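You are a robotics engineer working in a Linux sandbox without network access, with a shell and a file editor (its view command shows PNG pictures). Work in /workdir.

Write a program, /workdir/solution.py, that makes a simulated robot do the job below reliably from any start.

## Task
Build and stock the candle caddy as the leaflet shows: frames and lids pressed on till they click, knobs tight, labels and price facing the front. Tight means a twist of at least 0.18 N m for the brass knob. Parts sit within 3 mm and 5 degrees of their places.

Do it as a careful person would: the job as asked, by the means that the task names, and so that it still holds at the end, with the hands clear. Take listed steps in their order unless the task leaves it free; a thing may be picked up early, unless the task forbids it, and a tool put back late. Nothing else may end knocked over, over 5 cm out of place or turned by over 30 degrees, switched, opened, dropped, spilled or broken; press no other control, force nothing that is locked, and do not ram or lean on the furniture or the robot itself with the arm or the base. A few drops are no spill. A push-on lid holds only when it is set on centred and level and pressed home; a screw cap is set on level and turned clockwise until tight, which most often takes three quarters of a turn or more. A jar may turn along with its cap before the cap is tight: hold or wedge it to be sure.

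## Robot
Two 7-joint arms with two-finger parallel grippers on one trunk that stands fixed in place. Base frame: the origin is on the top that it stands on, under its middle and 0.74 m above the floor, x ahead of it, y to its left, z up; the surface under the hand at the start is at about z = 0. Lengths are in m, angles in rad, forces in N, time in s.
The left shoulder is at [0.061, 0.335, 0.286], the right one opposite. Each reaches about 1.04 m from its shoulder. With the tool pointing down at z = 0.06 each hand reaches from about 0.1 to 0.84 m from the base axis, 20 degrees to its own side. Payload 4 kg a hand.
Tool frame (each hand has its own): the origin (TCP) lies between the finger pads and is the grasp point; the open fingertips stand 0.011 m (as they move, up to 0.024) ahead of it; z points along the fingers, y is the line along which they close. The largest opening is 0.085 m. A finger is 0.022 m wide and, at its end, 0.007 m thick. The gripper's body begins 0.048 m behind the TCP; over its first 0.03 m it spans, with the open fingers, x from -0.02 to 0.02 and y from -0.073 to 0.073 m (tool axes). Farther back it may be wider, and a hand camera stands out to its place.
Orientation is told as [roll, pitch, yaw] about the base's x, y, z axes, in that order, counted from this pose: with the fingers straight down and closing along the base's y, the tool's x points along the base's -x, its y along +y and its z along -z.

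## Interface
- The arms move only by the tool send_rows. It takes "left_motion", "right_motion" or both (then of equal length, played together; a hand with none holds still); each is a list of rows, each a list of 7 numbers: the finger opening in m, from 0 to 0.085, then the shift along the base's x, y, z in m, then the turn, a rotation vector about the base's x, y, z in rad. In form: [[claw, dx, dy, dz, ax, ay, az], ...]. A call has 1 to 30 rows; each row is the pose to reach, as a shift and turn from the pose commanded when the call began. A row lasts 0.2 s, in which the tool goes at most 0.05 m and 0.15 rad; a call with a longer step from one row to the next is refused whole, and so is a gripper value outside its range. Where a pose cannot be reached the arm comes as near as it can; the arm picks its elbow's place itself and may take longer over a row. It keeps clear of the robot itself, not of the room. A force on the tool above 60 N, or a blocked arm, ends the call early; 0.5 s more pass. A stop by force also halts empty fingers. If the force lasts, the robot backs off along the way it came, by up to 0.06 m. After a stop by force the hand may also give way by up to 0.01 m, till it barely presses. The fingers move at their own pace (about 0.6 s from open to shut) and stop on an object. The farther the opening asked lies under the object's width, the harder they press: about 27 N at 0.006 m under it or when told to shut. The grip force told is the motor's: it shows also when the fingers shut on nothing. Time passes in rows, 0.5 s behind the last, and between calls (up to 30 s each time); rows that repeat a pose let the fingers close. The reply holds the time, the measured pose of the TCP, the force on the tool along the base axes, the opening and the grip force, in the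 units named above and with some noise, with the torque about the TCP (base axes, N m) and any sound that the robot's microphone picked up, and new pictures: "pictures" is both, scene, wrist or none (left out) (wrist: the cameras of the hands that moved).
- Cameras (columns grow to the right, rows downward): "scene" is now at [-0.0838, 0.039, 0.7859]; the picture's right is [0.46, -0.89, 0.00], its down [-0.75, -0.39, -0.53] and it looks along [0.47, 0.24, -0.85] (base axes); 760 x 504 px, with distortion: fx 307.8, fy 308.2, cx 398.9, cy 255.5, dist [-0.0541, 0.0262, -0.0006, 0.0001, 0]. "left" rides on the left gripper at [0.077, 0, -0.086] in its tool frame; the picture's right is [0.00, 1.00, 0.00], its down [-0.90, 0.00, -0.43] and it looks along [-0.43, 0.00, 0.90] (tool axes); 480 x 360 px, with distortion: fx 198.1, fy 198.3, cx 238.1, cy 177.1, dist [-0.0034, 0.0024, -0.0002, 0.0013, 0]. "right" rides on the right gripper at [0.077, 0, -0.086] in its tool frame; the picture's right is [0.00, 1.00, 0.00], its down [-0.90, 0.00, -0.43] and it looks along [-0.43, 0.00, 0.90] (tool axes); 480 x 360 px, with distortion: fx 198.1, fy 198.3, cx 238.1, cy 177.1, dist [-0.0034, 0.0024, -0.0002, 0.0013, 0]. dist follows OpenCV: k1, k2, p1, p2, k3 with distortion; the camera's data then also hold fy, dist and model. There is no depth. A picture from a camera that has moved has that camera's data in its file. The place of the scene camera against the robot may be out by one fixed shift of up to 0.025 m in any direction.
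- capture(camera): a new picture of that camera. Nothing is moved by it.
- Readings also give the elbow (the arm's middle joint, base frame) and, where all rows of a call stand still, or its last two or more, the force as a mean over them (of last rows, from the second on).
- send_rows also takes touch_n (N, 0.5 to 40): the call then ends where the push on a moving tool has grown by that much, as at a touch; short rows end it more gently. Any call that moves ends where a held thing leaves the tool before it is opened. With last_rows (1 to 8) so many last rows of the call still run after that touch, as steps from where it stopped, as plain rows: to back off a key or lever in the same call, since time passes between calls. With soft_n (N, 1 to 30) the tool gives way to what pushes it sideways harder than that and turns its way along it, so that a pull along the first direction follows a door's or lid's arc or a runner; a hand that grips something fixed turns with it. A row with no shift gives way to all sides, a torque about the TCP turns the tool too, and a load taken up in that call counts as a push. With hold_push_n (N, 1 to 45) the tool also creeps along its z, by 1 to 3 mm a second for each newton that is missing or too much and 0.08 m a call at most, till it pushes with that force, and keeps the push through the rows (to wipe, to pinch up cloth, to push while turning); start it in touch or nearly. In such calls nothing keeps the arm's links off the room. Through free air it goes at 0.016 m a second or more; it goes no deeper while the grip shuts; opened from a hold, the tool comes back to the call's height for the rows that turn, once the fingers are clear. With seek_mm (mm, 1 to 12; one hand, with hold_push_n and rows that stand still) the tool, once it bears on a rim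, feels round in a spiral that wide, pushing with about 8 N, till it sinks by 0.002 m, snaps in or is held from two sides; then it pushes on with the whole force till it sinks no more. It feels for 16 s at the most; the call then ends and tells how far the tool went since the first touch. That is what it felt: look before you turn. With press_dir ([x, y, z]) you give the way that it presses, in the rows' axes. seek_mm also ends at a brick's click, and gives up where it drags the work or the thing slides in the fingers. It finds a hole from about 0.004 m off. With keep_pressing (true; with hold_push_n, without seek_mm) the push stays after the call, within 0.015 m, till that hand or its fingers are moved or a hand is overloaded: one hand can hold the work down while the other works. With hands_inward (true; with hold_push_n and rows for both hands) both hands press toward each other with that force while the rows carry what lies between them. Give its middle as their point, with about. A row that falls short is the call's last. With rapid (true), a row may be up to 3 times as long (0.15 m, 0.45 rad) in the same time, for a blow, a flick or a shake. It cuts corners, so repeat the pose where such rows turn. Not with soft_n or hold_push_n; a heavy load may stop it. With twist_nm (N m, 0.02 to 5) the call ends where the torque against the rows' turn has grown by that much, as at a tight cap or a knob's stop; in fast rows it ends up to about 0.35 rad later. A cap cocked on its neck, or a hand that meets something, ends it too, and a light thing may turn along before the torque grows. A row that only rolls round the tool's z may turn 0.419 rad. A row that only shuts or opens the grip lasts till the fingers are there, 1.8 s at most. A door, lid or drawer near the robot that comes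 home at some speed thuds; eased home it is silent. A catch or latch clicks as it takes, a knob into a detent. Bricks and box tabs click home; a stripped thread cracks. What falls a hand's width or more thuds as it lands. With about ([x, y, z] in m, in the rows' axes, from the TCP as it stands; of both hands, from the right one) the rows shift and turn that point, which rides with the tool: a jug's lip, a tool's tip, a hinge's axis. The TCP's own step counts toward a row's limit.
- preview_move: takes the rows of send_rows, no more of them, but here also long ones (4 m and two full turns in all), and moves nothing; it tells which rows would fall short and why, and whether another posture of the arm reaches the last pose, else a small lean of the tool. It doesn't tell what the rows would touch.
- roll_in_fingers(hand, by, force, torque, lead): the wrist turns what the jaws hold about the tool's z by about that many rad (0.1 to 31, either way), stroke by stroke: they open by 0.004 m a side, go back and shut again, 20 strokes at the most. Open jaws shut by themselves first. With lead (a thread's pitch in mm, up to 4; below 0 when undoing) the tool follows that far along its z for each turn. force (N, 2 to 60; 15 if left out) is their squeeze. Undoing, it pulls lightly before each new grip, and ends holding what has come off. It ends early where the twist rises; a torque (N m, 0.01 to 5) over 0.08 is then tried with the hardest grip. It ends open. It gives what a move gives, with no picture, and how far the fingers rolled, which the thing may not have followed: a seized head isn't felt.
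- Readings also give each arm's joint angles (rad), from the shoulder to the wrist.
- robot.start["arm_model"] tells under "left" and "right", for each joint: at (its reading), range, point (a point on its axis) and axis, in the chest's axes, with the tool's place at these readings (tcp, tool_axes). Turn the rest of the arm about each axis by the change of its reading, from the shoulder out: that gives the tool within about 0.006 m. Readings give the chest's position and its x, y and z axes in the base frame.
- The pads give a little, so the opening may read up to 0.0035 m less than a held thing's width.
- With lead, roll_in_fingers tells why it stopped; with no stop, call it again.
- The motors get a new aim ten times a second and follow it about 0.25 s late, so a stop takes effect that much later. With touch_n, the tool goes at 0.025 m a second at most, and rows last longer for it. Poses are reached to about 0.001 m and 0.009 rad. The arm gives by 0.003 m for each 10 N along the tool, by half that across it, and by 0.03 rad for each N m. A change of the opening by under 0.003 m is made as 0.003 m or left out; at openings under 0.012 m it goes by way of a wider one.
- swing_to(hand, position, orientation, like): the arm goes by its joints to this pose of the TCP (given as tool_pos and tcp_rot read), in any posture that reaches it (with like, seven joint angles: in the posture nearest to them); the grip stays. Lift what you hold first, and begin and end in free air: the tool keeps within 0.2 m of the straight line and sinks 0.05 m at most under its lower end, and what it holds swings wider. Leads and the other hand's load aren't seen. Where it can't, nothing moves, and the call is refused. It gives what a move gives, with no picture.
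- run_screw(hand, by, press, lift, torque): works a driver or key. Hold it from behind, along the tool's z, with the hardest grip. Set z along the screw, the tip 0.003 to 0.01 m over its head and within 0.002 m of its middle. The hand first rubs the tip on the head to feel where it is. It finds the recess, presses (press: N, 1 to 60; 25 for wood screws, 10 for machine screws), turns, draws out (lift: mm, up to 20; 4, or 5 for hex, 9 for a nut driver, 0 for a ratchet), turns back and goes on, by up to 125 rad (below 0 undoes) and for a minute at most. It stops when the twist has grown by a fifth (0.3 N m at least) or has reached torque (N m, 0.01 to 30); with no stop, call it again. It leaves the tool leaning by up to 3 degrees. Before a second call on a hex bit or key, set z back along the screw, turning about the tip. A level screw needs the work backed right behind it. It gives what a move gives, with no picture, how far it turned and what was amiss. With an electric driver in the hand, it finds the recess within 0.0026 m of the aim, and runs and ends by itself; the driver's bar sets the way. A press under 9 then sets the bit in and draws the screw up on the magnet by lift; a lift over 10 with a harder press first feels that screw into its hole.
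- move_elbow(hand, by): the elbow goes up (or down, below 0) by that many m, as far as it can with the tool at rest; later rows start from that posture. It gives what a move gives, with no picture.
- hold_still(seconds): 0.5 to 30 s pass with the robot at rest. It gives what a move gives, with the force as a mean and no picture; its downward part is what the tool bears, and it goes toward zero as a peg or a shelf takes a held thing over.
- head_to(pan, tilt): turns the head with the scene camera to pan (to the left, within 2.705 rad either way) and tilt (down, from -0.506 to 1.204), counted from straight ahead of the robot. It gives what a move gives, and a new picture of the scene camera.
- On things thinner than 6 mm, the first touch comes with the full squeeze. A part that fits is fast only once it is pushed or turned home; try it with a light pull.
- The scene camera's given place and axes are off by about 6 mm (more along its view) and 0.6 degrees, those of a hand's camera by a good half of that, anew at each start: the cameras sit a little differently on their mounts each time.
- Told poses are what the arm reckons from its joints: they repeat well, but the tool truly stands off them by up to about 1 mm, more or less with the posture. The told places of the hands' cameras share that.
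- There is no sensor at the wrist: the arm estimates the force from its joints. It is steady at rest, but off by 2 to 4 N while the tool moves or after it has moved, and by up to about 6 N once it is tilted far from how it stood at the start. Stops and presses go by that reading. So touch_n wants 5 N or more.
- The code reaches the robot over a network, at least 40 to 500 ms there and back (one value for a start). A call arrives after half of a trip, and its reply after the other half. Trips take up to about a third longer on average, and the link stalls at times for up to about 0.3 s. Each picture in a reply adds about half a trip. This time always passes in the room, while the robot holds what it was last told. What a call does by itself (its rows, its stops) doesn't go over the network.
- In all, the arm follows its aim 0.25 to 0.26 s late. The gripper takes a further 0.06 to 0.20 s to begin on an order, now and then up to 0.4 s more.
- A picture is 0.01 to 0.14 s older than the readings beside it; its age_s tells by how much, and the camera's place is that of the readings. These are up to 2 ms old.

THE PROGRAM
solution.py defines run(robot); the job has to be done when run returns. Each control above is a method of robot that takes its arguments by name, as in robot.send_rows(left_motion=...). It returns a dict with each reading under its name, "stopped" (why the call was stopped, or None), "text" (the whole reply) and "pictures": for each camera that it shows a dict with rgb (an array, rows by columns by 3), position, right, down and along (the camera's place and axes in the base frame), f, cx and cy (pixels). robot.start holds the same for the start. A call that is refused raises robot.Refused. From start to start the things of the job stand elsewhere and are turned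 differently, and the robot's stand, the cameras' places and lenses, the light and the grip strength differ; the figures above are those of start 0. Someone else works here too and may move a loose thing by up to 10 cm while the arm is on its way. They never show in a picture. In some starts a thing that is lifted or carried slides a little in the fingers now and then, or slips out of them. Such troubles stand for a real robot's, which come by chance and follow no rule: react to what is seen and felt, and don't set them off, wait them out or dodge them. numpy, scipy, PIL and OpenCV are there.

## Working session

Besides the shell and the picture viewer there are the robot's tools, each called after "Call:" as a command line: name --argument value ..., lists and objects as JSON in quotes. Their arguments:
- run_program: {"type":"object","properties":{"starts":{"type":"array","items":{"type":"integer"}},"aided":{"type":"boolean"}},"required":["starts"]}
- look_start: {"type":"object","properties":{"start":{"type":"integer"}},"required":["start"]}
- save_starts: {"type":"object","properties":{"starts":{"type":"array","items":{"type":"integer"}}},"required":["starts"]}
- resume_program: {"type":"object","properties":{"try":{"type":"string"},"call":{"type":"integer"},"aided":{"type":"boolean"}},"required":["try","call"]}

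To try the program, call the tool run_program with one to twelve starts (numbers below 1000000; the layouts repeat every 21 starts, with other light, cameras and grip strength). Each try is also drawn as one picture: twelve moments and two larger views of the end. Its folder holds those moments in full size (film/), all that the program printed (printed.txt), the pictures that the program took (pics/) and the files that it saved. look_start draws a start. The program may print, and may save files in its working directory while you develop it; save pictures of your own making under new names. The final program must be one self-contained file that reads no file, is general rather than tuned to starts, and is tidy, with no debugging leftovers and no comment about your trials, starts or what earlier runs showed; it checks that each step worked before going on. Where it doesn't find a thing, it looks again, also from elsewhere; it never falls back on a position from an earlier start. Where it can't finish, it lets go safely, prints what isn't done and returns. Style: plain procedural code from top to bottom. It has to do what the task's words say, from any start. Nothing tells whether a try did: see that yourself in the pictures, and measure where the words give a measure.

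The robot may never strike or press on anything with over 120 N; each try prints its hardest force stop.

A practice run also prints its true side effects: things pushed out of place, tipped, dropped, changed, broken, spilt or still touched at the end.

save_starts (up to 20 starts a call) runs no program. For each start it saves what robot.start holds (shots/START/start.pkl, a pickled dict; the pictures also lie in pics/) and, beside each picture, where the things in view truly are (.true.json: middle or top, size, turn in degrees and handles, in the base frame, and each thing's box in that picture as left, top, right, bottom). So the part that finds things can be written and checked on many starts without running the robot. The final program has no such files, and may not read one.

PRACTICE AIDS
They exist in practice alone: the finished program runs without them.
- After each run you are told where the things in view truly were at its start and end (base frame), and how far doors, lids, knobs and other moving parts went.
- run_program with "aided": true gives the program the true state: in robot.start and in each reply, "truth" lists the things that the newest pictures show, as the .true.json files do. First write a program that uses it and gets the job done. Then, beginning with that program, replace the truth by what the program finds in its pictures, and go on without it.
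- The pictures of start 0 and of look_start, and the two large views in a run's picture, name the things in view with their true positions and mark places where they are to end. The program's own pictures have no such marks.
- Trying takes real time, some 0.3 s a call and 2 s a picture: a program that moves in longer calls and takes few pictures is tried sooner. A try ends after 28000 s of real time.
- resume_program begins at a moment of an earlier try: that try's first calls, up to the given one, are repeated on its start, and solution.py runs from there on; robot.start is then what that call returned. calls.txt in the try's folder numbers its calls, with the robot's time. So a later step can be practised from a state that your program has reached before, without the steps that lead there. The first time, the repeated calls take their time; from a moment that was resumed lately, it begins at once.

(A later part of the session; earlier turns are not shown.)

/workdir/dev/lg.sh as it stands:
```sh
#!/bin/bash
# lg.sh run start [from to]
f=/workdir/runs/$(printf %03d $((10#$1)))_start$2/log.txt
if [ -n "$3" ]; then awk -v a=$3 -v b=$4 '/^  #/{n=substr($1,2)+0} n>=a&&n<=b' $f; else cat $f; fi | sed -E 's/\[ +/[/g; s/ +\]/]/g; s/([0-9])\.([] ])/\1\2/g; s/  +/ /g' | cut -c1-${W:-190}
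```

```bash
cd /workdir; cat dev/log.py dev/resume.py dev/eng.py tmp/setup.py tmp/plan_test.py tmp/trace.py; ls runs/025_start1 runs/025_start1/states | head -50
```

```text
# ---- development logging
import time as _time, pickle as _pickle, traceback as _tb, os as _os, sys as _sys
np.set_printoptions(precision=4,suppress=True,linewidth=200)
_log=open('log.txt','w'); _G=globals(); _S={'calls':0,'truth':[],'last':{},'t0':_time.time(),'depth':0}
_NAMES={'caddy base':'base','upper tier':'tier','wooden handle bar':'bar','small brown candle':'brown candle','small green candle':'green candle','chalk price sign':'sign','end frame':'frame','brass knob':'knob','small candle lid':'lid'}
def _L(*a): print(*a,file=_log,flush=True)
def _pp(P): return f"{(1000*P[:3,3]).round(1)} {np.degrees(Rotation.from_matrix(P[:3,:3]).as_euler('xyz')).round(1)}"
def _wrapf(name):
    def deco(f):
        inner=_G[name]; _G[name]=lambda *a,**k: f(inner,*a,**k)
    return deco
_minit=Mishap.__init__
def _mi(self,*a):
    _minit(self,*a); _L('!!! MISHAP',a,'call',_S['calls'],' < '.join(f.name for f in _tb.extract_stack()[::-1] if f.name[0] not in '_<')[:120])
Mishap.__init__=_mi
@_wrapf('call')
def _call(inner,control,**k):
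    _S['calls']+=1; r=inner(control,**k)
    if 'truth' in r and r.get('pictures'): _S['truth']=r['truth']['things'] if isinstance(r['truth'],dict) else r['truth']
    if control in('capture','hold_still') and not r.get('heard'): return r
    h=k.get('hand') or ('right' if 'right_motion' in k else 'left'); rows=k.get(h+'_motion',[]); s=state['readings']
    opts={a:b for a,b in k.items() if a not in(h+'_motion','hand','position','orientation','like','press_dir')}
    _L(f"  #{_S['calls']} t{s['t']:.0f} {h[0]} {control if control!='send_rows' else len(rows)} {opts or ''} p{(1000*tool(h)[:3,3]).round(1)} F{np.round(s[h+'_wrist_force'],0)} gap{1000*s[h+'_finger_gap']:.1f} sw{1000*(np.array(s[h+'_elbow'])-state['shoulder'][h])@unit(np.cross(apply(tool(h),(0,0,-0.31))-state['shoulder'][h],(0,0,1))):.0f} q7 {s[h+'_joint angles'][6]:.2f}",
       *( ['STOP',r['stopped'].split('): ')[-1][:45]] if r.get('stopped') else []),*(['HEARD',r['heard']] if r.get('heard') else []))
    odd=[l for l in r['text'].split('\n') if l.split(':')[0] not in _S['known'] and 'mean force' not in l and 'joints allow' not in l and 'stopped' not in l and l.strip()]
    if odd: _L('     TEXT',str(odd)[:400])
    return r
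def _true(thing,pose):
    c=apply(pose,{'base':(0,-0.007,0)}.get(thing['kind'],(0,0,0)))
    T=[t for t in _S['truth'] if _NAMES.get(t['name'])==thing['kind']]
    if not T: return ''
    t=min(T,key=lambda t:np.hypot(t['centre'][0]-c[0],t['centre'][1]-c[1])+abs(t['foot_top_z'][0]-c[2]))
    dy=np.degrees(wrap(yaw_of(pose)-np.radians(t['yaw'])))
    if thing['kind'] in('frame','tier','bar'): dy=(dy+90)%180-90
    if thing['kind'] in('lid','knob'): dy=0
    return f"ERR {1000*(c[0]-t['centre'][0]):.1f} {1000*(c[1]-t['centre'][1]):.1f} {1000*(c[2]-t['foot_top_z'][0]):.1f} yaw {dy:.1f} tilt {t['tilt']}"
@_wrapf('take_view')
def _tv(inner,hand):
    v=inner(hand); v['call']=_S['calls']; v['hand']=hand
    _S.setdefault('views',[]).append(dict(call=v['call'],hand=hand,tool=v['tool'],gap=v['gap'],camera=v['camera'],truth=_S['truth'],things=[(t['kind'],t['pose']) for t in state['things']],load=state['load'] and [t is state['load']['thing'] for t in state['things']].index(True)))
    return v
@_wrapf('fit')
def _fit(inner,*a,**k):
    r=inner(*a,**k); _S.setdefault('fits',[]).append(r); return r
@_wrapf('home_in')
def _hi(inner,view,thing,spread,pivot=None):
    _S['fits']=[]; P=inner(view,thing,spread,pivot); F=_S['fits']; Q=thing['pose']; b=max(F,key=lambda r:r[1]*min(r[2],30)-100*distance(r[0],Q))
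    A=(Q if pivot is None else pivot)[:3,:3].T
    _S.setdefault('hi',[]).append(dict(call=view.get('call'),index=[t is thing for t in state['things']].index(True),start=Q,spread=spread,pivot=pivot,result=P,things=[(t['kind'],t['pose']) for t in state['things']],full=_pickle.loads(_pickle.dumps(state['things']))))
    _L(f"    fit@{view.get('call')} {thing['kind']} {'HELD ' if spread is IN_FINGERS else ''}{'NONE ' if P is None else ''}q{b[1]:.2f} n{b[2]} x{len(F)} moved {(1000*A@(b[0][:3,3]-Q[:3,3])).round(1)} {(1000*A@turn_between(Q,b[0])).round(0)} at {(1000*b[0][:3,3]).round(1)}",_true(thing,b[0]))
    return P
for _n in('read_label','read_price'):
    @_wrapf(_n)
    def _rl(inner,views,thing):
        Q=thing['pose']; r=inner(views,thing); _L(f"    front@{views[-1].get('call')} {r} turned {np.degrees(turn_between(Q,thing['pose'])[2]):.1f} off camera {np.degrees(wrap(heading_of(views[-1]['tool'])-yaw_of(thing['pose'])+PI/2)):.0f}",_true(thing,thing['pose'])); return r
@_wrapf('plan')
def _plan(inner,thing,goal):
    t=_time.time(); r=inner(thing,goal)
    _L(f"    plan {thing['kind']} {thing['pose'][:2,3].round(3)}",r and f"{r['hand']} e{r['effort']:.2f} head {np.degrees(heading_of(r['grip'])):.0f} lean {np.arccos(min(1,-r['grip'][2,2])):.1f}",f'{_time.time()-t:.1f}s'); return r
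@_wrapf('calibrate')
def _cal(inner,hand,base):
    inner(hand,base); _L('  mount',hand,_pp(state['mount'][hand]),'base',_pp(base['pose']),_true(base,base['pose']))
@_wrapf('survey')
def _sv(inner):
    inner()
    for t in state['things']: _L('   ',t['kind'],_pp(t['pose']))
@_wrapf('persist')
def _per(inner,action,*a):
    if action is _G['install']:
        _L(f"== install {a[0]['kind']} call {_S['calls']} t{state['readings']['t']:.0f} real {_time.time()-_S['t0']:.0f} cpu {_time.process_time():.0f}")
    return inner(action,*a)
for _n in('fetch','set_down','let_go','search','stopover','put_back','press_lid','screw_on','inspect','look_ahead','find_front','withdraw'):
    def _mk(n):
        @_wrapf(n)
        def _w(inner,*a):
            _L(' -',n); return inner(*a)
    _mk(_n)
@_wrapf('easiest')
def _ea(inner,kind,goal,used):
    used=list(used); _os.makedirs('states',exist_ok=True)
    _pickle.dump(({k:v for k,v in state.items() if k not in('robot','readings')},used),open(f"states/{_S['calls']}.pkl",'wb'))
    return inner(kind,goal,used)
@_wrapf('run')
def _run(inner,robot):
    _S['known']=set(robot.start)|{'taken','heard'}
    try: (_G.get('_experiment') or inner)(robot)
    finally:
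        _pickle.dump((_S.get('views'),_S.get('hi')),open('views.pkl','wb'))
        _L(f"END calls {_S['calls']} t{state['readings']['t']:.0f} real {_time.time()-_S['t0']:.0f} cpu {_time.process_time():.0f}")

def _experiment(robot):
    begin(robot)
    st,used=_pickle.load(open(RESUME,'rb')); state.update(st); _S['calls']=int(RESUME.split('/')[-1][:-4])
    done=dict(zip(['base']+[s[0] for s in STEPS],used))
    try:
        for name, kind, support, at in STEPS[len(used)-1:UPTO]:
            part = easiest(kind, done[support]["pose"] @ frame(at), done.values())
            persist(install, part, done[support], frame(at))
            done[name] = part
        for thing in state["things"]:
            if "home" in thing:
                persist(carry, thing, thing["home"])
        print("The caddy is built and stocked.")
    except Mishap as mishap:
        print(f"Stopped: {mishap}.")
    withdraw()
from scipy.optimize import least_squares
import glob,json,pickle,os
_root='/workdir/src/'
for _f in sorted(glob.glob(_root+'*.py')):
    exec(compile(open(_f).read(),_f,'exec'),globals())
np.set_printoptions(precision=4,suppress=True,linewidth=170)
CAM_IN_TOOL=frame((0.077,0,-0.086),np.array([[0,1,0],[-0.9029,0,-0.4298],[-0.4298,0,0.9029]]).T)
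def loadview(f,mount=None,gap=0.085):
    f=f[:-4] if f.endswith('.png') else f
    c=json.load(open(f+'.json')); rgb=cv2.imread(f+'.png')[:,:,::-1].astype(np.float32)
    A=np.array([c['right'],c['down'],c['along']]).T;U,_,Vt=np.linalg.svd(A)
    told=frame(c['position'],U@Vt)
    g=rgb.sum(2); white=np.median(rgb[g>np.percentile(g,70)],0)
    v=dict(rgb=rgb/white,raw=rgb,told=told,camera=told,lens=np.array([[c['f'],0,c['cx']],[0,c['fy'],c['cy']],[0,0,1]]),dist=np.array(c['dist'],float),gap=gap,name=f)
    v['tool']=told@inverse(CAM_IN_TOOL)
    if mount is not None: v['camera']=told@frame(mount[:3],turn(*mount[3:]))
    return v
def overlay(view,edges_list,sc=3,gamma=0.7):
    im=(255*np.clip(view['rgb']*0.9,0,1)**gamma).astype(np.uint8)[:,:,::-1]
    im=cv2.resize(im,None,fx=sc,fy=sc,interpolation=cv2.INTER_CUBIC)
    for e in edges_list:
        if e is None: continue
        for i,p in enumerate(e['pixels']):
            q=tuple(int(round(x)) for x in (p+0.5)*sc-0.5)
            ok='found' in e and e['found'][i]
            cv2.circle(im,q,1,((0,255,0) if np.linalg.norm(e['target'][i]-p)<0.6 else (0,200,255)) if ok else (0,0,255),-1)
    return im
def wireframe(view,scene,sc=3,gamma=0.6):
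    H,W=view['rgb'].shape[:2]
    im=(255*np.clip(view['rgb']*0.9,0,1)**gamma).astype(np.uint8)[:,:,::-1]
    im=cv2.resize(im,None,fx=sc,fy=sc,interpolation=cv2.INTER_CUBIC)
    for solids,pose in scene:
        for s in solids:
            sh,d,w=edges_of(s,apply(inverse(pose@s['pose']),view['camera'][:3,3]),view['lens'][0,0]*1.5)
            P=apply(pose@s['pose'],sh*s['half']);px=project(view,P)
            ok=in_picture(view,px,0)
            if not ok.any(): continue
            P,px,w=P[ok],px[ok],w[ok]
            vis=cast(view,scene,px)[1]>np.linalg.norm(P-view['camera'][:3,3],axis=1)-0.0005-4*w
            for p in px[vis]:
                q=np.round((p+0.5)*sc-0.5).astype(int); im[q[1],q[0]]=(0,0,255)
    return im
def ortho(view,pose,nx,ny,res):
    u,v=np.meshgrid((np.arange(nx)-(nx-1)/2)*res,-(np.arange(ny)-(ny-1)/2)*res)
    im=sample(view['rgb'],project(view,apply(pose,np.stack([u,v,0*u],-1))))
    return (255*np.clip(im*0.9,0,1)**0.6).astype(np.uint8)[:,:,::-1].copy()
def ruler(im,res,step=0.01):
    H,W=im.shape[:2]
    for t in np.arange(-0.3,0.3,step):
        x=int(round(t/res+(W-1)/2));y=int(round(t/res+(H-1)/2));big=abs(round(t/step))%5==0
        cv2.line(im,(x,0),(x,14 if big else 6),(0,0,255));cv2.line(im,(0,y),(14 if big else 6,y),(0,0,255))
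    return im
def finger_tip(gap): return 0.011+0.013*(1-(gap/0.085)**2.3)
def grip0(gap):
    tip=finger_tip(gap);g=gap/2
    s=[block((-0.04,0.04),(-0.045,0.045),(-0.09,-0.066),'unknown'),block((-0.021,0.021),(-0.075,0.075),(-0.09,-0.046),'unknown')]
    for k in(-1,1):
        s+=[block((-0.013,0.013),(k*(g-0.001),k*(g+0.017)),(tip-0.04,tip+0.002),'unknown'),block((-0.022,0.022),(k*(g-0.012),k*(g+0.04)),(-0.05,tip-0.034),'unknown')]
    return s
def geofit(views,make,par,poses,free,mount,fitmount=False,reaches=(6,3,2,2),others=lambda v:[],full=False,which=None):
    """par: dict of geometry; poses: list of [x,y,yaw,(z)] ; which: pose index per view"""
    which=which or [0]*len(views)
    x=np.r_[mount,-0.1,np.ravel(poses),[par[k] for k in free]]; L=len(poses[0]); n=len(poses)*L
    def unpack(x):
        p=dict(par);p.update(zip(free,x[7+n:]))
        Ps=[frame((a[0],a[1],a[3] if L>3 else 0),(turn(a[4],a[5],0) if L>4 else np.eye(3))@turn(z=a[2])) for a in x[7:7+n].reshape(-1,L)]
        return frame(x[:3],turn(*x[3:6])),x[6],Ps,make(p),p
    x0=x.copy()
    for reach in reaches:
        M,sw,Ps,S,p=unpack(x);E=[]
        for v,w in zip(views,which):
            v['camera']=v['told']@M
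            e=expected_edges(v,S,Ps[w],[(hand_solids(v['gap']),v['tool'])]+others(v)); E.append(e and find_edges(v,e,reach))
        def res(x):
            M,sw,Ps,S,p=unpack(x);out=[]
            PO=np.array([s['pose'] for s in S]);HA=np.array([s['half'] for s in S])
            for v,e,w in zip(views,E,which):
                if e is None: continue
                o=e['owner'];loc=e['shares']*HA[o];BO=np.array([s['bore'] for s in S])[o];rad=np.hypot(*e['shares'][:,:2].T);inn=(BO>0)&(rad<0.999)
                loc[inn,:2]=e['shares'][inn,:2]/rad[inn,None]*BO[inn,None];pts=np.einsum('nij,nj->ni',PO[o,:3,:3],loc)+PO[o,:3,3]
                out.append(misses(v,dict(e,points=pts),Ps[w],sw,v['told']@M)[e['found']])
            out.append((x[:6]-x0[:6])*(10 if fitmount else 1e6)); out.append((x[7+n:]-x0[7+n:])*100); out.append([(x[6]+0.1)*1e4]); out.append(x[7:7+n]-x0[7:7+n])
            return np.concatenate(out)
        r=least_squares(res,x,loss='soft_l1',f_scale=reach/8,x_scale=1e-3,max_nfev=25);x=r.x
    M,sw,Ps,S,p=unpack(x)
    print('mount',x[:6],'swell',round(x[6],3),'poses',x[7:7+n],'mad',np.median(np.abs(r.fun)),len(r.fun))
    print({k:round(float(p[k])*1000,2) for k in free})
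    for v in views: v['camera']=v['told']@M
    return x[:6],Ps,S,p,E

def crop(v,scene,P,w=480,h=480,sc=6,gamma=1.0):
    x,y=(project(v,np.array(P,float))*sc).astype(int); im=cv2.copyMakeBorder(wireframe(v,scene,sc,gamma),h,h,w,w,0); return im[y+h//2:y+h//2+h,x+w//2:x+w//2+w]

NAMES={'caddy base':'base','upper tier':'tier','wooden handle bar':'bar','small brown candle':'brown candle','small green candle':'green candle','chalk price sign':'sign','end frame':'frame','brass knob':'knob','small candle lid':'lid'}
def truth_things(s):
    T=[]
    seen=set()
    for f in sorted(glob.glob(f'/workdir/shots/{s%21}/pics/*.true.json')):
        for t in json.load(open(f))['things']:
            if t['name'] not in NAMES: continue
            key=(t['name'],tuple(t['centre']))
            if key in seen: continue
            seen.add(key)
            k=NAMES[t['name']]; P=upright(*t['centre'][:2],t['foot_top_z'][0],np.radians(t['yaw']))
            if k=='base': P=P@frame((0,0.007,0))
            T.append(dict(kind=k,pose=P))
            if k=='sign': T.append(dict(kind='stand',pose=P@frame((0,0,-0.006))))
    F=[t['pose'] for t in T if t['kind']=='frame']
    if len(F)==2: T.append(dict(kind='rack',pose=upright(*(F[0][:2,3]+F[1][:2,3])/2,0,yaw_of(F[0]))))
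    return T
def survey_views(s,run='018'):
    return [loadview(f) for f in sorted(glob.glob(f'/workdir/runs/{run}_start{s}/pics/*left.png'))[1:6]]

def rundir(run,s): return f'/workdir/runs/{int(run):03d}_start{s}'
_cache={}
def runlog(run,s):
    if (run,s) not in _cache: _cache[run,s]=pickle.load(open(rundir(run,s)+'/views.pkl','rb'))
    return _cache[run,s]
def runview(run,s,call):
    """the view taken at a call; sets state['things'] as they were believed then"""
    V,H=runlog(run,s); r=[v for v in V if v['call']==call][0]
    F=sorted((f for f in glob.glob(rundir(run,s)+'/pics/*.png') if not os.path.basename(f).startswith('000')),key=lambda f:int(os.path.basename(f).split('_')[0]))
    v=loadview(F[[x is r for x in V].index(True)])
    v=whiten(dict(v,rgb=v['raw'],camera=r['camera'],tool=r['tool'],gap=r['gap'],truth=r['truth'],load=r['load'],call=call))
    state['things']=[dict(kind=k,pose=P,support=None) for k,P in r['things']]
    return v
def runfits(run,s,call): return [h for h in runlog(run,s)[1] if h['call']==call]
def fitpic(v,thing,pose,sc=3,box=None):
    e=expected_edges(v,solids_of(thing),pose,surroundings(v,thing)); e=e and find_edges(v,e,2)
    im=overlay(v,[e],sc)
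    if box:
        px=project(v,apply(pose,SURFACES[thing['kind']]).mean(0)); x,y=(px*sc).astype(int); im=cv2.copyMakeBorder(im,box*3,box*3,box*3,box*3,0); x=int(np.clip(x,0,480*sc));y=int(np.clip(y,0,360*sc)); im=im[y+box*3-box//2:y+box*3+box//2,x+box*3-box//2:x+box*3+box//2]
    return im
def runfit(run,s,call,k=-1):
    """view, thing and record of the k-th fit at a call, with state['things'] as they were"""
    v=runview(run,s,call); h=runfits(run,s,call)[k]; state['things']=pickle.loads(pickle.dumps(h['full']))
    return v,state['things'][h['index']],h
def grid(ims,cols):
    ims=ims+[0*ims[0]]*(-len(ims)%cols); return np.vstack([np.hstack(ims[i:i+cols]) for i in range(0,len(ims),cols)])
exec(open('dev/eng.py').read())
import time,sys,pickle
class R: pass
def setup(s):
    r=R(); r.start=pickle.load(open(f'shots/{s}/start.pkl','rb')); begin(r)
    T=truth_things(s)
    for t in T: t['support']=None
    for t in T:
        if t['kind']=='frame': t['support']=[x for x in T if x['kind']=='rack'][0]
        if t['kind']=='sign': t['support']=[x for x in T if x['kind']=='stand'][0]
    rng=np.random.default_rng(s); state['things']=T
    for k,n,lo,hi in(('lid',5,(0.36,-0.2),(0.56,0.0)),('brown candle',3,(0.25,0.5),(0.45,0.68)),('green candle',2,(0.25,0.5),(0.45,0.68))):
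        while sum(t['kind']==k for t in T)<n:
            P=upright(*rng.uniform(lo,hi),0,0)
            if nearest([bounds_of(SURFACES[k])],apply(inverse(P),obstacles()))>0.02: T.append(dict(kind=k,pose=P,support=None))
    fence_off()
    state['parked']={'right'}
    return T
exec(open('tmp/setup.py').read())
for s in map(int,sys.argv[1:]):
    T=setup(s)
    done={'base':[t for t in T if t['kind']=='base'][0]}; out=[]; t0=time.time()
    for name,kind,sup,at in STEPS:
        goal=done[sup]['pose']@frame(at)
        try: part=easiest(kind,goal,done.values())
        except ValueError: out.append('missing'); continue
        w=plan(part,goal); o=family(kind)[:2]+':'
        if w is None:
            m=part['support'] if kind=='sign' else part
            try: put(m,stopover(m,part,goal)); w=plan(part,goal); o+=f'RELAY{m["pose"][:2,3].round(2)}'
            except Mishap as e: out.append(o+'FAIL'); put(part,goal); part['support']=done[sup]; done[name]=part; continue
        h=w['hand']; how=handling_of(part)
        o+=f"{h[0]}{w['effort']:.1f}"+(f"/{np.arccos(min(1,-w['grip'][2,2])):.1f}" if w['grip'][2,2]>-0.99 else '')
        state['parked']={HANDS[h=='left']}
        G=part['pose']@w['grip']; state['readings'][h+'_joint angles']=posture(h,G)
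        state['load']=dict(thing=part,hand=h,held=inverse(w['grip']),width=how.width); part['support']=None
        rt=route(h,above(G,how.lift),above(goal@w['spin']@w['grip'],how.hover),state['load'])
        o+=' NOROUTE' if rt is None else f"^{max(p[2,3] for p in rt):.2f}"
        state['load']=None; put(part,goal@w['spin']); part['support']=done[sup]; done[name]=part; out.append(o)
    print(s,f'{time.time()-t0:.0f}s',' '.join(out),flush=True)
exec(open('dev/eng.py').read())
import sys
run=int(sys.argv[1])
for s in map(int,sys.argv[2:]):
    V,H=runlog(run,s); last={}; out={}
    for v in V:
        base=[t for t in v['truth'] if t['name']=='caddy base']
        if base: B=upright(*base[0]['centre'][:2],0,np.radians(base[0]['yaw']))@frame((0,0.007,0)); by=base[0]['yaw']
        for t in v['truth']:
            if 'candle' in t['name'] and 'lid' not in t['name']:
                p=apply(inverse(B),(*t['centre'][:2],t['foot_top_z'][0]))
                if abs(p[1])<0.01 and abs(p[0])<0.1 and (abs(p[2]-0.012)<0.002 or abs(p[2]-0.131)<0.002):
                    key=(round(p[0]/0.043),round(p[2],1)); val=(t['yaw']-by+180)%360-180
                    if last.get(key)!=val: out.setdefault(key,[]).append(f"{v['call']}:{val:.0f}"); last[key]=val
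    print(s,out)
runs/025_start1:
calls.txt
film
film.png
log.txt
pics
printed.txt
solution.py
states
views.pkl

runs/025_start1/states:
123.pkl
151.pkl
166.pkl
181.pkl
196.pkl
215.pkl
66.pkl
96.pkl
```

```bash
cd /workdir; dev/lg.sh 25 1 214 260 | head -70; cat runs/025_start1/printed.txt | tail -20; dev/lg.sh 25 2 | grep -n "install knob" 
```

```text
 #214 t406 l 1 p[354.3 360 221.7] F[-3 1 1] gap32.0 sw-4 q7 1.97
 #215 t408 l 5 p[354.1 359 297.3] F[-2 0 0] gap32.0 sw-5 q7 1.96
== install frame call 215 t408 real 389 cpu 48
 plan frame [0.268 -0.125] left e0.24 head 180 lean 0.0 0.0s
 - fetch
 plan frame [0.268 -0.125] left e0.24 head 180 lean 0.0 0.0s
 #216 t412 l 19 p[268 -125.4 300.2] F[-1 1 -1] gap32.0 sw-46 q7 0.51
 fit@218 rack q0.81 n91 x17 moved [1.3 0.3 0] [-0 -0 -1] at [277.3 -79.8 0] 
 fit@218 frame q0.99 n186 x1 moved [1 0.4 -0] [-0 0 2] at [268 -122.9 6] ERR 0.0 1.1 0.0 yaw 0.5 tilt 0
 plan frame [0.268 -0.123] left e0.06 head 180 lean 0.0 0.0s
 #219 t419 l 6 {'touch_n': 6} p[268.2 -122.8 215.8] F[-0 1 1] gap32.0 sw-47 q7 0.49
 #220 t420 l 1 p[268.2 -122.7 215.9] F[-1 1 -1] gap32.0 sw-47 q7 0.49
 #221 t421 l 1 p[268.1 -122.7 215.9] F[-2 1 -0] gap16.0 sw-47 q7 0.49
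 fit@223 frame q0.96 n204 x1 moved [0.1 -0.4 0] [0 0 -3] at [268.4 -122.8 6] ERR 0.4 1.2 0.0 yaw 0.3 tilt 0
 #224 t425 l 5 p[268.3 -122.7 300.6] F[-2 -1 -2] gap5.6 sw-43 q7 0.51
!!! MISHAP ('the frame has slipped out',) call 224 follow < glide < rise < fetch < take_up < bring < install < persist < run
 - search
 #225 t426 l 3 p[242.9 -185.2 307.2] F[-2 0 -1] gap5.6 sw-48 q7 0.61
 fit@227 frame NONE q0.32 n36 x17 moved [-14.4 5.5 0] [-0 -0 83] at [260.2 -136 0] ERR 17.2 50.0 -48.0 yaw 15.1 tilt 0
END calls 227 t427 real 407 cpu 50
    ~~~~~~~^^
  File "solution.py", line 1288, in recover
    search(state["load"]["hand"] if state["load"] else "left", thing)
    ~~~~~~^^^^^^^^^^^^^^^^^^^^^^^^^^^^^^^^^^^^^^^^^^^^^^^^^^^^^^^^^^^
  File "solution.py", line 1525, in <lambda>
    inner=_G[name]; _G[name]=lambda *a,**k: f(inner,*a,**k)
                                            ~^^^^^^^^^^^^^^
  File "solution.py", line 1591, in _w
    _L(' -',n); return inner(*a)
                       ~~~~~^^^^
  File "solution.py", line 994, in search
    for place in spot(views, thing["kind"], known)[:1] if pose is None else ():
                 ~~~~^^^^^^^^^^^^^^^^^^^^^^^^^^^^^
  File "solution.py", line 853, in spot
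    for score, pose in sightings(views, family(kind)):
                       ~~~~~~~~~^^^^^^^^^^^^^^^^^^^^^
  File "solution.py", line 806, in sightings
    height, half, tints = FOOTPRINTS[kind]
                          ~~~~~~~~~~^^^^^^
KeyError: 'frame'
503:== install knob call 377 t650 real 731 cpu 83
555:== install knob call 412 t716 real 883 cpu 88
```

```bash
cd /workdir; dev/lg.sh 25 4 | awk '/install bar/{p=1} p' | head -150 | cut -c1-210
```

```text
== install bar call 378 t682 real 744 cpu 46
 - look_ahead
 plan bar [0.2 0.244] left e1.00 head 180 lean 0.4 0.2s
 #379 t686 l 16 p[373.9 154.1 321.6] F[-1 -1 -1] gap84.9 sw-40 q7 0.39
 fit@381 base q0.99 n168 x1 moved [0.2 -0 -0] [-0 0 -2] at [350.2 208.7 -0] ERR -0.3 -0.6 -0.0 yaw -0.3 tilt 0
 plan bar [0.2 0.244] left e0.91 head 180 lean 0.4 0.1s
 - fetch
 plan bar [0.2 0.244] left e0.91 head 180 lean 0.4 0.1s
 #382 t691 l 11 p[196 187 108.4] F[-1 -1 -0] gap38.1 sw-69 q7 0.04
 fit@384 bar q1.00 n230 x1 moved [-2.9 1.8 0] [0 0 -20] at [198.1 241.2 0] ERR -0.9 -0.8 0.0 yaw 0.0 tilt 0
 plan bar [0.198 0.241] left e0.88 head 180 lean 0.4 0.2s
 #385 t697 l 6 {'touch_n': 6} p[195 183.5 27.5] F[-0 -0 -1] gap38.1 sw-69 q7 -0.17
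 #386 t698 l 1 p[194.4 182.9 27.8] F[-0 -0 -1] gap38.1 sw-69 q7 -0.18
 #387 t699 l 1 p[194.1 183.4 28.7] F[-0 0 -1] gap22.0 sw-70 q7 -0.18
 fit@389 bar q0.81 n161 x5 moved [0.4 0.3 0] [0 -0 -1] at [197.8 241.7 0] ERR -0.2 -0.3 0.0 yaw -0.0 tilt 0
 #390 t703 l 5 p[193.9 183 108.4] F[-2 -0 -1] gap22.0 sw-70 q7 0.04
 - set_down
 #391 t706 l 11 p[374.5 155.2 323.1] F[-1 -1 -2] gap22.0 sw-41 q7 0.39
 fit@393 bar HELD q0.91 n157 x5 moved [0.1 0.6 0.5] [-4 2 -1] at [350.7 208.3 293.8] ERR -0.3 -0.7 -0.2 yaw -0.0 tilt 0
 #394 t710 l 3 {'touch_n': 6} p[373.9 155.1 295.5] F[-3 -1 -1] gap22.0 sw-44 q7 0.36
 #395 t711 l 1 p[374.4 155.3 296.4] F[-2 -1 -2] gap22.0 sw-44 q7 0.35
 #396 t712 l 1 p[373.3 154.7 294.8] F[-1 0 -3] gap22.0 sw-44 q7 0.36
 #397 t713 l 1 p[374.2 155.2 296.1] F[-2 0 -3] gap22.0 sw-43 q7 0.36
 #398 t715 l 3 {'touch_n': 6} p[374.2 154.9 262.8] F[-1 -0 -0] gap22.0 sw-46 q7 0.34 STOP the force on the tool changed by as much as w
 - let_go
 #399 t716 l 1 p[374.2 154.9 262.7] F[-1 0 -0] gap38.4 sw-46 q7 0.34
 #400 t718 l 5 p[373.5 155.3 343.3] F[-3 -0 -1] gap38.4 sw-40 q7 0.40
 - inspect
 fit@402 bar q0.93 n146 x15 moved [-0.6 -0.7 1.9] [1 16 -1] at [351.1 208.4 236.4] ERR -0.9 -0.6 2.4 yaw -0.3 tilt 0
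 plan knob [0.532 0.512] left e0.02 head -0 lean 0.0 0.1s
 plan knob [0.479 0.522] left e0.02 head -0 lean 0.0 0.1s
== install knob call 402 t719 real 825 cpu 48
 plan knob [0.479 0.522] left e0.02 head -0 lean 0.0 0.1s
 - fetch
 plan knob [0.479 0.522] left e0.02 head -0 lean 0.0 0.1s
 #403 t726 l 19 p[478.9 523 97.2] F[-1 -2 -1] gap41.2 sw4 q7 0.48
 fit@405 knob q0.94 n33 x1 moved [-1.7 -2.2 0] [-0 0 -0] at [530.3 509.8 0] ERR -0.7 -0.2 0.0 yaw 0.0 tilt 0
 fit@405 knob q0.94 n44 x3 moved [0.1 -0.2 0] [0 -0 0] at [479.6 522 0] ERR -0.4 -0.0 0.0 yaw 0.0 tilt 0
 plan knob [0.48 0.522] left e0.02 head -0 lean 0.0 0.2s
 #406 t732 l 5 {'touch_n': 6} p[479.3 522.2 27.9] F[-3 -1 -0] gap41.2 sw3 q7 0.48
 #407 t733 l 1 p[479.3 522.2 27.7] F[-3 -1 -1] gap25.7 sw3 q7 0.48
 fit@409 knob q0.94 n31 x3 moved [-0.1 -0.2 0] [-0 -0 0] at [479.5 521.7 0] ERR -0.5 -0.3 0.0 yaw 0.0 tilt 0
 #410 t736 l 4 p[478.4 522.7 98.1] F[-1 -3 -2] gap25.7 sw3 q7 0.47
 - set_down
 #411 t740 l 19 p[406.3 76 319.3] F[-0 1 -1] gap25.7 sw-41 q7 0.43
 fit@413 knob HELD q0.88 n21 x5 moved [1.2 -0.1 -0.3] [1 37 -0] at [406.3 74.2 291.5] ERR 0.3 -0.8 0.5 yaw 0.0 tilt 0
 fit@413 frame q0.88 n14 x5 moved [0.9 -0.5 0] [-0 0 3] at [406.2 74 12] ERR 0.2 -1.0 -0.0 yaw -0.1 tilt 0
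 #414 t745 l 3 {'touch_n': 6} p[405.7 74.9 294.2] F[-1 -0 -2] gap25.7 sw-43 q7 0.40
 #415 t746 l 1 p[407 75.6 294.2] F[-1 -0 -2] gap25.7 sw-43 q7 0.41
 #416 t746 l 1 p[406.4 73.7 294.3] F[0 -1 -2] gap25.7 sw-44 q7 0.40
 #417 t747 l 1 p[406 75 293.7] F[0 -0 -2] gap25.7 sw-44 q7 0.40
 #418 t749 l 1 {'touch_n': 6} p[406.5 75.4 284.1] F[-0 0 -1] gap25.7 sw-44 q7 0.40 STOP the force on the tool changed by as much as w
 #419 t758 l roll_in_fingers {'by': 3, 'force': 20, 'lead': 1.0, 'torque': 0.25} p[406.9 74.3 283.6] F[-0 -1 -3] gap38.7 sw-139 q7 3.07
 TEXT ['fingers rolled: 3.002', 'strokes: 2']
 - let_go
 #420 t759 l 1 p[406.9 74.3 283.6] F[-1 -0 -2] gap41.5 sw-139 q7 3.07
 #421 t761 l 4 p[406.7 74.6 353.4] F[-1 -0 -1] gap41.5 sw-144 q7 3.06
 - inspect
 fit@423 knob q0.82 n37 x5 moved [-0.4 0.6 0] [-0 0 0] at [406.5 74.6 256.1] ERR 0.5 -0.4 0.1 yaw 0.0 tilt 0
 - screw_on
 #424 t766 l 5 {'touch_n': 6} p[406.7 74.6 283.4] F[-1 -1 -1] gap41.5 sw-182 q7 2.92
 #425 t793 l roll_in_fingers {'by': 16, 'force': 20, 'lead': 1.0, 'torque': 0.25} p[406.5 73.9 282.6] F[-1 0 -1] gap24.8 sw-63 q7 0.37 STOP it has come off its thread and is still held HEARD
 TEXT ['fingers rolled: 3.316', 'strokes: 3']
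 #426 t795 l 1 p[406.5 75.1 282.5] F[-3 -1 -0] gap25.7 sw-62 q7 0.37 HEARD snap
 #427 t859 l roll_in_fingers {'by': 16, 'force': 20, 'lead': 1.0, 'torque': 0.25} p[406.2 74.7 280.3] F[-2 -2 -1] gap38.1 sw-192 q7 3.06
 TEXT ['fingers rolled: 15.708', 'strokes: 6']
 #428 t860 l 1 p[407.2 75 280.7] F[-2 -2 -2] gap38.1 sw-196 q7 3.05
 #429 t940 l roll_in_fingers {'by': 16, 'force': 20, 'lead': 1.0, 'torque': 0.25} p[405.5 74.4 279.8] F[-1 -2 -0] gap38.4 sw-143 q7 2.31 STOP the twist at the wrist rose to the torque ask
 TEXT ['fingers rolled: 15.167', 'strokes: 7']
 #430 t941 l 1 p[407.2 75.4 279.7] F[-1 -1 0] gap38.4 sw-144 q7 2.31
 #431 t953 l roll_in_fingers {'by': 1, 'force': 20, 'lead': 1.0, 'torque': 0.32} p[407 74.2 280.1] F[-0 -0 -1] gap38.4 sw-149 q7 2.44 STOP the twist at the wrist rose to the torque ask
 TEXT ['fingers rolled: 0.017', 'strokes: 2']
 #432 t954 l 1 p[407 74.2 280] F[-0 -1 -1] gap41.2 sw-149 q7 2.44
 #433 t956 l 4 p[407.4 74.2 350.7] F[-1 -1 -1] gap41.2 sw-136 q7 2.49
== install knob call 433 t956 real 1283 cpu 50
 plan knob [0.53 0.51] left e0.09 head -90 lean 0.0 0.2s
 - fetch
 plan knob [0.53 0.51] left e0.09 head -90 lean 0.0 0.1s
 #434 t958 l move_elbow {'by': 0.2} p[406.9 74.3 349.8] F[-0 -1 -2] gap41.2 sw-75 q7 2.70
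 TEXT ['left hand out of reach, approached as far as the arm can: row 1']
 #435 t963 l 21 p[530.2 509.8 206.4] F[0 -0 -2] gap41.2 sw-26 q7 1.87
 #436 t965 l 3 p[529.8 509.9 98.5] F[0 -1 -1] gap41.2 sw-24 q7 1.87
 fit@438 knob q1.00 n47 x1 moved [0.4 0.1 0] [-0 -0 0] at [530.8 509.9 0] ERR -0.2 -0.1 0.0 yaw 0.0 tilt 0
 plan knob [0.531 0.51] left e0.02 head -90 lean 0.0 0.1s
 #439 t970 l 5 {'touch_n': 6} p[530.5 509.9 28.6] F[0 -1 -1] gap41.2 sw-25 q7 1.85
 #440 t972 l 1 p[530.5 509.8 28.5] F[0 -1 -2] gap26.0 sw-26 q7 1.85
 fit@442 knob q0.97 n31 x1 moved [-0.5 0.4 0] [-0 0 0] at [530.3 510.3 0] ERR -0.7 0.3 0.0 yaw 0.0 tilt 0
 #443 t975 l 4 p[530.7 509.8 98.3] F[-1 -1 -2] gap26.0 sw-27 q7 1.86
 - set_down
 #444 t979 l 14 p[293.6 341.7 319.8] F[-1 0 -2] gap26.0 sw16 q7 2.09
 fit@446 knob HELD q0.94 n29 x1 moved [1.1 -0 -1.1] [-3 22 -0] at [293.4 341.4 292.2] ERR -0.6 -0.6 1.2 yaw 0.0 tilt 1
 fit@446 frame q0.83 n29 x5 moved [0.4 0.1 -0] [0 0 -2] at [294.6 342.4 12] ERR -0.4 -0.6 -0.0 yaw -0.4 tilt 0
 #447 t983 l 3 {'touch_n': 6} p[294.9 342.1 294.3] F[0 -1 -2] gap26.0 sw17 q7 2.07
 #448 t984 l 1 {'touch_n': 6} p[294.4 342.1 284.6] F[-0 -0 -0] gap26.0 sw14 q7 2.06 STOP the force on the tool changed by as much as w
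 #449 t1008 l roll_in_fingers {'by': 3, 'force': 20, 'lead': 1.0, 'torque': 0.25} p[294.7 343.4 283.7] F[-2 -1 -1] gap39.1 sw7 q7 1.91
 TEXT ['fingers rolled: 3.002', 'strokes: 3']
 - let_go
 #450 t1009 l 1 p[294.7 343.4 283.7] F[-2 -1 -1] gap41.8 sw7 q7 1.91
 #451 t1011 l 4 p[294.5 342.8 353.8] F[-0 -2 -1] gap41.8 sw10 q7 1.92
 - inspect
 fit@453 knob q0.85 n35 x5 moved [-0.3 -0.5 0] [-0 0 -0] at [294.2 342 256.1] ERR -0.8 -1.0 0.1 yaw 0.0 tilt 0
 - screw_on
 #454 t1016 l 5 {'touch_n': 6} p[294.2 342.6 284.2] F[-2 -0 -1] gap41.8 sw6 q7 1.90
 #455 t1076 l roll_in_fingers {'by': 16, 'force': 20, 'lead': 1.0, 'torque': 0.25} p[294.2 342.6 280.6] F[-1 -1 -2] gap39.1 sw-28 q7 2.68
 TEXT ['fingers rolled: 13.439', 'strokes: 5']
 #456 t1077 l 1 p[294.2 342.6 280.6] F[-2 -1 -2] gap39.1 sw-28 q7 2.68
 #457 t1149 l roll_in_fingers {'by': 16, 'force': 20, 'lead': 1.0, 'torque': 0.25} p[294.3 343 278.3] F[-0 -1 -1] gap39.7 sw-35 q7 2.69
 TEXT ['fingers rolled: 15.708', 'strokes: 6']
 #458 t1150 l 1 p[294.3 343 278.3] F[-0 -1 -1] gap39.7 sw-35 q7 2.69
 #459 t1188 l roll_in_fingers {'by': 16, 'force': 20, 'lead': 1.0, 'torque': 0.25} p[294.4 343.1 276.2] F[-1 -1 -1] gap39.1 sw-17 q7 1.14 STOP the twist at the wrist rose to the torque ask
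 TEXT ['fingers rolled: 5.288', 'strokes: 4']
 #460 t1189 l 1 p[294.2 343 278.4] F[-1 -1 -1] gap39.1 sw-17 q7 1.14
 #461 t1201 l roll_in_fingers {'by': 1, 'force': 20, 'lead': 1.0, 'torque': 0.32} p[294.3 343.2 278.4] F[-1 -0 -1] gap38.1 sw-17 q7 1.20 STOP the twist at the wrist rose to the torque ask
 TEXT ['fingers rolled: 0.017', 'strokes: 2']
 #462 t1202 l 1 p[294.3 343.2 278.4] F[-1 -0 -2] gap41.2 sw-17 q7 1.20
 #463 t1204 l 4 p[293.9 343.9 348.8] F[-1 -1 -2] gap41.2 sw-22 q7 1.19
== install sign call 463 t1204 real 1556 cpu 51
 - find_front
 #464 t1208 l 17 p[493.6 674.2 151.1] F[-1 -1 0] gap41.2 sw55 q7 1.12
 fit@466 sign q0.87 n90 x17 moved [0 0.4 -0] [-0 -0 3] at [477.3 680.3 6] ERR -0.7 -0.7 0.0 yaw 0.4 tilt 0
 front@466 True turned 0.0 off camera -7 ERR -0.7 -0.7 0.0 yaw 0.4 tilt 0
 plan sign [0.477 0.68] left e1.61 head -90 lean 0.3 0.1s
 - fetch
 plan sign [0.477 0.68] left e1.61 head -90 lean 0.3 0.1s
 #467 t1212 l 4 p[485 678.7 108.8] F[-0 -0 -2] gap76.0 sw63 q7 0.99
 fit@469 stand q1.00 n82 x1 moved [0.2 0.5 0] [-0 -0 0] at [477.2 680.5 0] 
 fit@469 sign q0.93 n148 x17 moved [-0.1 -0.5 -0] [-0 -0 -2] at [477.3 680.5 6] ERR -0.7 -0.5 0.0 yaw 0.3 tilt 0
 plan sign [0.477 0.68] left e1.58 head -90 lean 0.3 0.1s
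 #470 t1218 l 5 {'touch_n': 6} p[484.3 678.6 39] F[-2 -3 -0] gap76.0 sw69 q7 0.98
 #471 t1219 l 1 p[484.4 678.6 39] F[-2 -3 -0] gap60.1 sw69 q7 0.98
 fit@473 sign q1.00 n144 x1 moved [0 1 0] [-0 0 -1] at [476.3 680.8 6] ERR -1.7 0.8 0.0 yaw 0.2 tilt 0
 #474 t1222 l 4 p[484.9 678.5 109.7] F[-1 -2 -1] gap60.1 sw64 q7 0.99
 - set_down
 #475 t1226 l 15 p[410.8 234.8 86.3] F[-3 -1 -0] gap60.1 sw78 q7 -0.08
 fit@477 sign HELD q0.96 n105 x1 moved [0 -0 -0.5] [1 1 -0] at [403.1 231.4 53.2] ERR -0.9 -0.6 0.2 yaw 0.4 tilt 0
 fit@477 base q0.85 n366 x5 moved [-0.6 -0.1 0] [0 0 1] at [350.5 208.3 -0] ERR -0.0 -1.0 -0.0 yaw -0.2 tilt 0
 #478 t1230 l 3 {'touch_n': 6} p[411.2 234.9 54.1] F[-1 -1 -2] gap60.1 sw79 q7 -0.05
 #479 t1231 l 1 p[411.1 233.1 55.3] F[-2 -1 -1] gap60.1 sw79 q7 -0.05
 #480 t1232 l 1 p[410.8 234.6 54.5] F[-1 -2 -1] gap60.1 sw79 q7 -0.05
 #481 t1233 l 1 p[411.2 233.5 54.8] F[-1 -2 -1] gap60.1 sw79 q7 -0.05
 #482 t1235 l 2 {'touch_n': 6} p[410.8 234.2 40.9] F[-2 -1 0] gap60.1 sw78 q7 -0.04 STOP the force on the tool changed by as much as w
 - let_go
 #483 t1236 l 1 p[410.8 234.1 40.9] F[-2 -1 -0] gap76.0 sw78 q7 -0.04
 #484 t1237 l 4 p[410.7 233.8 111.3] F[-1 -2 -0] gap76.0 sw74 q7 -0.13
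 - inspect
 fit@486 sign q1.00 n106 x1 moved [0 -0.2 -0] [-0 -0 5] at [403.8 230.7 8] ERR -0.2 -0.3 -0.0 yaw 0.1 tilt 0
 - withdraw
 #487 t1241 l 7 p[411.4 234.2 380.1] F[-1 -1 -1] gap76.0 sw45 q7 -0.39
 #488 t1246 l swing_to p[254.4 632.7 659.6] F[-0 -0 -2] gap76.0 sw-8 q7 -0.01
END calls 488 t1246 real 1590 cpu 53
```

```bash
cd /workdir; python3 tmp/trace.py 25 1 2 3 4 5 6; dev/lg.sh 25 5 | awk '/install lid/{p=1} /install frame/{p=0} p' | grep -v "plan " | cut -c1-170 | head -70
```

```text
1 {(-2, np.float64(0.0)): ['96:0', '169:-1'], (0, np.float64(0.0)): ['123:1', '184:4'], (2, np.float64(0.0)): ['148:1', '199:0']}
2 {(-2, np.float64(0.0)): ['95:0', '163:2'], (0, np.float64(0.0)): ['122:0'], (2, np.float64(0.0)): ['145:0', '199:-1'], (-1, np.float64(0.1)): ['276:0'], (1, np.float64(0.1)): ['302:0']}
3 {(-2, np.float64(0.0)): ['100:-1'], (0, np.float64(0.0)): ['125:0'], (2, np.float64(0.0)): ['152:0'], (-1, np.float64(0.1)): ['307:0', '348:1']}
4 {(-2, np.float64(0.0)): ['89:0', '163:-1', '236:0'], (0, np.float64(0.0)): ['118:-1'], (2, np.float64(0.0)): ['145:-2', '208:-3'], (-1, np.float64(0.1)): ['296:-1', '360:-2'], (1, np.float64(0.1)): ['336:0']}
5 {(-2, np.float64(0.0)): ['96:0', '754:1', '781:0'], (0, np.float64(0.0)): ['120:1', '188:3', '781:2'], (2, np.float64(0.0)): ['147:0', '754:1', '781:0'], (-1, np.float64(0.1)): ['289:0', '324:1', '351:0', '666:-3', '781:-4'], (1, np.float64(0.1)): ['648:0', '684:2', '754:0', '781:-1']}
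6 {(-2, np.float64(0.0)): ['139:0'], (0, np.float64(0.0)): ['172:-107', '199:0'], (2, np.float64(0.0)): ['225:0'], (-1, np.float64(0.1)): ['371:-1'], (1, np.float64(0.1)): ['411:111', '440:-1']}
== install lid call 147 t326 real 289 cpu 32
 - fetch
 #148 t331 l 10 p[383.6 3.8 94.8] F[-0 -1 2] gap65.6 sw-35 q7 0.26
 fit@150 lid q0.97 n70 x1 moved [6 -1.4 -0] [-0 -0 -0] at [390 2.6 -0] ERR -142.0 -26.4 -0.0 yaw 0.0 tilt 0
 #151 t337 l 5 {'touch_n': 6} p[390.4 3.1 24.5] F[-1 0 3] gap65.6 sw-34 q7 0.25
 #152 t338 l 1 p[389.4 2.8 24.9] F[0 0 3] gap65.6 sw-34 q7 0.24
 #153 t340 l 1 p[389.4 2.7 24.6] F[0 0 2] gap48.4 sw-33 q7 0.24
 fit@155 lid q0.74 n54 x5 moved [-1 0.1 0] [0 0 0] at [388.9 2.7 0] ERR -143.1 -26.3 0.0 yaw 0.0 tilt 0
 #156 t344 l 4 p[389.7 2.4 94.8] F[-0 1 0] gap48.4 sw-36 q7 0.26
 - set_down
 #157 t346 l 7 p[398.7 131.5 127.4] F[-1 1 2] gap48.4 sw-23 q7 0.42
 fit@159 lid HELD q0.91 n61 x5 moved [0 -0.2 -0.3] [5 -25 0] at [398.5 131.6 103.2] ERR -133.5 102.6 103.2 yaw 0.0 tilt 0
 fit@159 brown candle q0.97 n37 x1 moved [-1.5 0.7 0] [-0 -0 0] at [396.5 132 11.7] ERR -0.5 -1.0 -0.3 yaw -0.2 tilt 0
 #160 t351 l 3 {'touch_n': 6} p[396.7 132.5 102.3] F[0 0 2] gap48.4 sw-24 q7 0.43
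 #161 t352 l 1 p[396.6 132.7 102.3] F[0 0 1] gap48.4 sw-24 q7 0.42
 #162 t354 l 1 {'touch_n': 6} p[397.3 132.4 94.5] F[1 0 4] gap48.4 sw-24 q7 0.41 STOP the force on the tool changed by as much as w
 - let_go
 #163 t355 l 1 p[395.8 133.3 93.5] F[1 -0 2] gap64.8 sw-24 q7 0.41
 #164 t357 l 4 p[396.2 132.8 164.2] F[0 -1 -0] gap64.8 sw-22 q7 0.43
 - inspect
 fit@166 lid q0.97 n32 x1 moved [0.6 1 0] [0 -0 -0] at [396.9 133 68.2] ERR -135.1 104.0 68.2 yaw 0.0 tilt 0
 - press_lid
 #167 t361 l 1 p[396.2 132.7 164] F[0 -1 0] gap0.0 sw-22 q7 0.43
 #168 t364 l 4 {'touch_n': 6} p[397.5 133.1 115.2] F[-0 2 2] gap0.0 sw-25 q7 0.42
 #169 t367 l 10 {'hold_push_n': 24} p[398.4 132.5 109] F[-3 4 25] gap0.0 sw-25 q7 0.41 HEARD snap
 #170 t369 l 3 p[397.1 133 149.6] F[0 -0 -1] gap0.0 sw-24 q7 0.43
== install lid call 170 t369 real 326 cpu 34
 - fetch
 #171 t372 l 7 p[524.2 27.5 94.4] F[-0 1 0] gap65.2 sw-32 q7 0.50
 fit@173 lid q1.00 n70 x1 moved [8.3 -1.3 0] [-0 -0 -0] at [572.3 -61.3 0] ERR 0.3 -0.3 0.0 yaw 0.0 tilt 0
 fit@173 lid q0.99 n71 x1 moved [7.3 0.1 -0] [-0 -0 0] at [531.3 28.1 -0] ERR -0.7 -0.9 -0.0 yaw 0.0 tilt 0
 #174 t378 l 5 {'touch_n': 6} p[531.5 28 24.4] F[0 1 2] gap65.2 sw-33 q7 0.50
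 #175 t380 l 1 p[531.7 27.6 25.1] F[0 1 2] gap48.8 sw-33 q7 0.50
 fit@177 lid q0.85 n62 x5 moved [-0.3 0.4 0] [0 0 -0] at [531.1 28.5 0] ERR -0.9 -0.5 0.0 yaw 0.0 tilt 0
 #178 t384 l 4 p[531.4 28 95.4] F[-0 0 1] gap48.8 sw-34 q7 0.51
 - set_down
 #179 t387 l 10 p[383.7 214.6 128.4] F[0 -2 0] gap48.8 sw-24 q7 0.58
 fit@181 lid HELD q0.90 n61 x5 moved [0.5 -0.2 -0.6] [4 -17 -0] at [383.2 214.9 103.8] ERR -0.8 -0.1 0.8 yaw 0.0 tilt 0
 fit@181 green candle q0.97 n36 x1 moved [-0.7 0.6 0] [-0 -0 1] at [381.9 215.3 11.7] ERR -0.1 -0.7 -0.3 yaw -0.5 tilt 0
 #182 t392 l 3 {'touch_n': 6} p[381.6 215.4 102.4] F[-1 -1 0] gap48.8 sw-27 q7 0.58
 #183 t393 l 1 {'touch_n': 6} p[382.4 215.3 93.5] F[0 0 -0] gap48.8 sw-26 q7 0.58 STOP the force on the tool changed by as much as w HEARD snap
 - let_go
 #184 t395 l 1 p[382.7 215.4 94] F[0 0 0] gap65.2 sw-26 q7 0.58
 #185 t396 l 4 p[382.3 215.7 164.8] F[-1 3 2] gap65.2 sw-23 q7 0.61
== install lid call 185 t396 real 352 cpu 35
 - fetch
 #186 t400 l 11 p[456.2 -80.4 95.3] F[-1 -0 2] gap65.2 sw-54 q7 0.59
 fit@188 lid q1.00 n54 x4 moved [9.2 -4.5 0] [-0 -0 -0] at [445.2 -192.5 0] ERR 0.2 -1.5 0.0 yaw 0.0 tilt 0
 fit@188 lid q0.96 n69 x1 moved [7.6 -1 -0] [-0 0 0] at [463.6 -81 -0] ERR -108.4 -20.0 -0.0 yaw 0.0 tilt 0
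 #189 t407 l 5 {'touch_n': 6} p[463 -81.1 25.3] F[0 0 2] gap65.2 sw-53 q7 0.58
 #190 t408 l 1 p[463.4 -81.3 26] F[0 0 2] gap48.8 sw-54 q7 0.58
 fit@192 lid q0.84 n62 x5 moved [-0 0.5 0] [0 0 0] at [463.5 -80.5 0] ERR -108.5 -19.5 0.0 yaw 0.0 tilt 0
 #193 t412 l 4 p[463.6 -81.2 96.2] F[0 -1 1] gap48.8 sw-53 q7 0.60
 - set_down
 #194 t416 l 15 p[367.4 297.7 129.8] F[-0 2 -1] gap48.8 sw-23 q7 0.77
 fit@196 lid HELD q0.95 n69 x1 moved [0 0.2 0] [-3 -18 -0] at [367.1 298.3 104.1] ERR -15.9 83.3 36.1 yaw 0.0 tilt 0
 fit@196 brown candle q0.97 n34 x1 moved [-0.1 0 -0] [0 0 -15] at [367.5 298.2 11.7] ERR -0.5 -0.8 -0.3 yaw 1.1 tilt 0
 #197 t421 l 3 {'touch_n': 6} p[366.8 297.3 105.2] F[-1 -0 -0] gap48.8 sw-25 q7 0.78
 #198 t422 l 1 p[368.3 298.4 104] F[-1 -0 -0] gap48.8 sw-25 q7 0.79
 #199 t423 l 1 p[367 297.9 103.8] F[-1 -1 -0] gap48.8 sw-25 q7 0.78
 #200 t425 l 1 {'touch_n': 6} p[367.6 298.3 94.6] F[-2 0 -0] gap48.8 sw-26 q7 0.78 STOP the force on the tool changed by as much as w HEARD snap
 - let_go
 #201 t426 l 1 p[367.7 298.1 95.9] F[-1 1 0] gap65.2 sw-26 q7 0.78
 #202 t428 l 4 p[366.8 298 165.6] F[0 0 2] gap65.2 sw-20 q7 0.83
== install lid call 648 t1179 real 1548 cpu 93
 - fetch
 #649 t1185 l 15 p[572.5 -60.7 95.4] F[1 1 1] gap65.6 sw-24 q7 -0.32
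 fit@651 lid q1.00 n71 x1 moved [-1.1 0 -0] [-0 -0 -0] at [571.2 -61.3 -0] ERR -0.8 -0.3 -0.0 yaw 0.0 tilt 0
 #652 t1192 l 5 {'touch_n': 6} p[571.3 -60.9 24.6] F[-1 -2 0] gap65.6 sw-25 q7 -0.33
 #653 t1193 l 1 p[571.1 -60.8 25.4] F[-0 -1 0] gap48.0 sw-25 q7 -0.33
```

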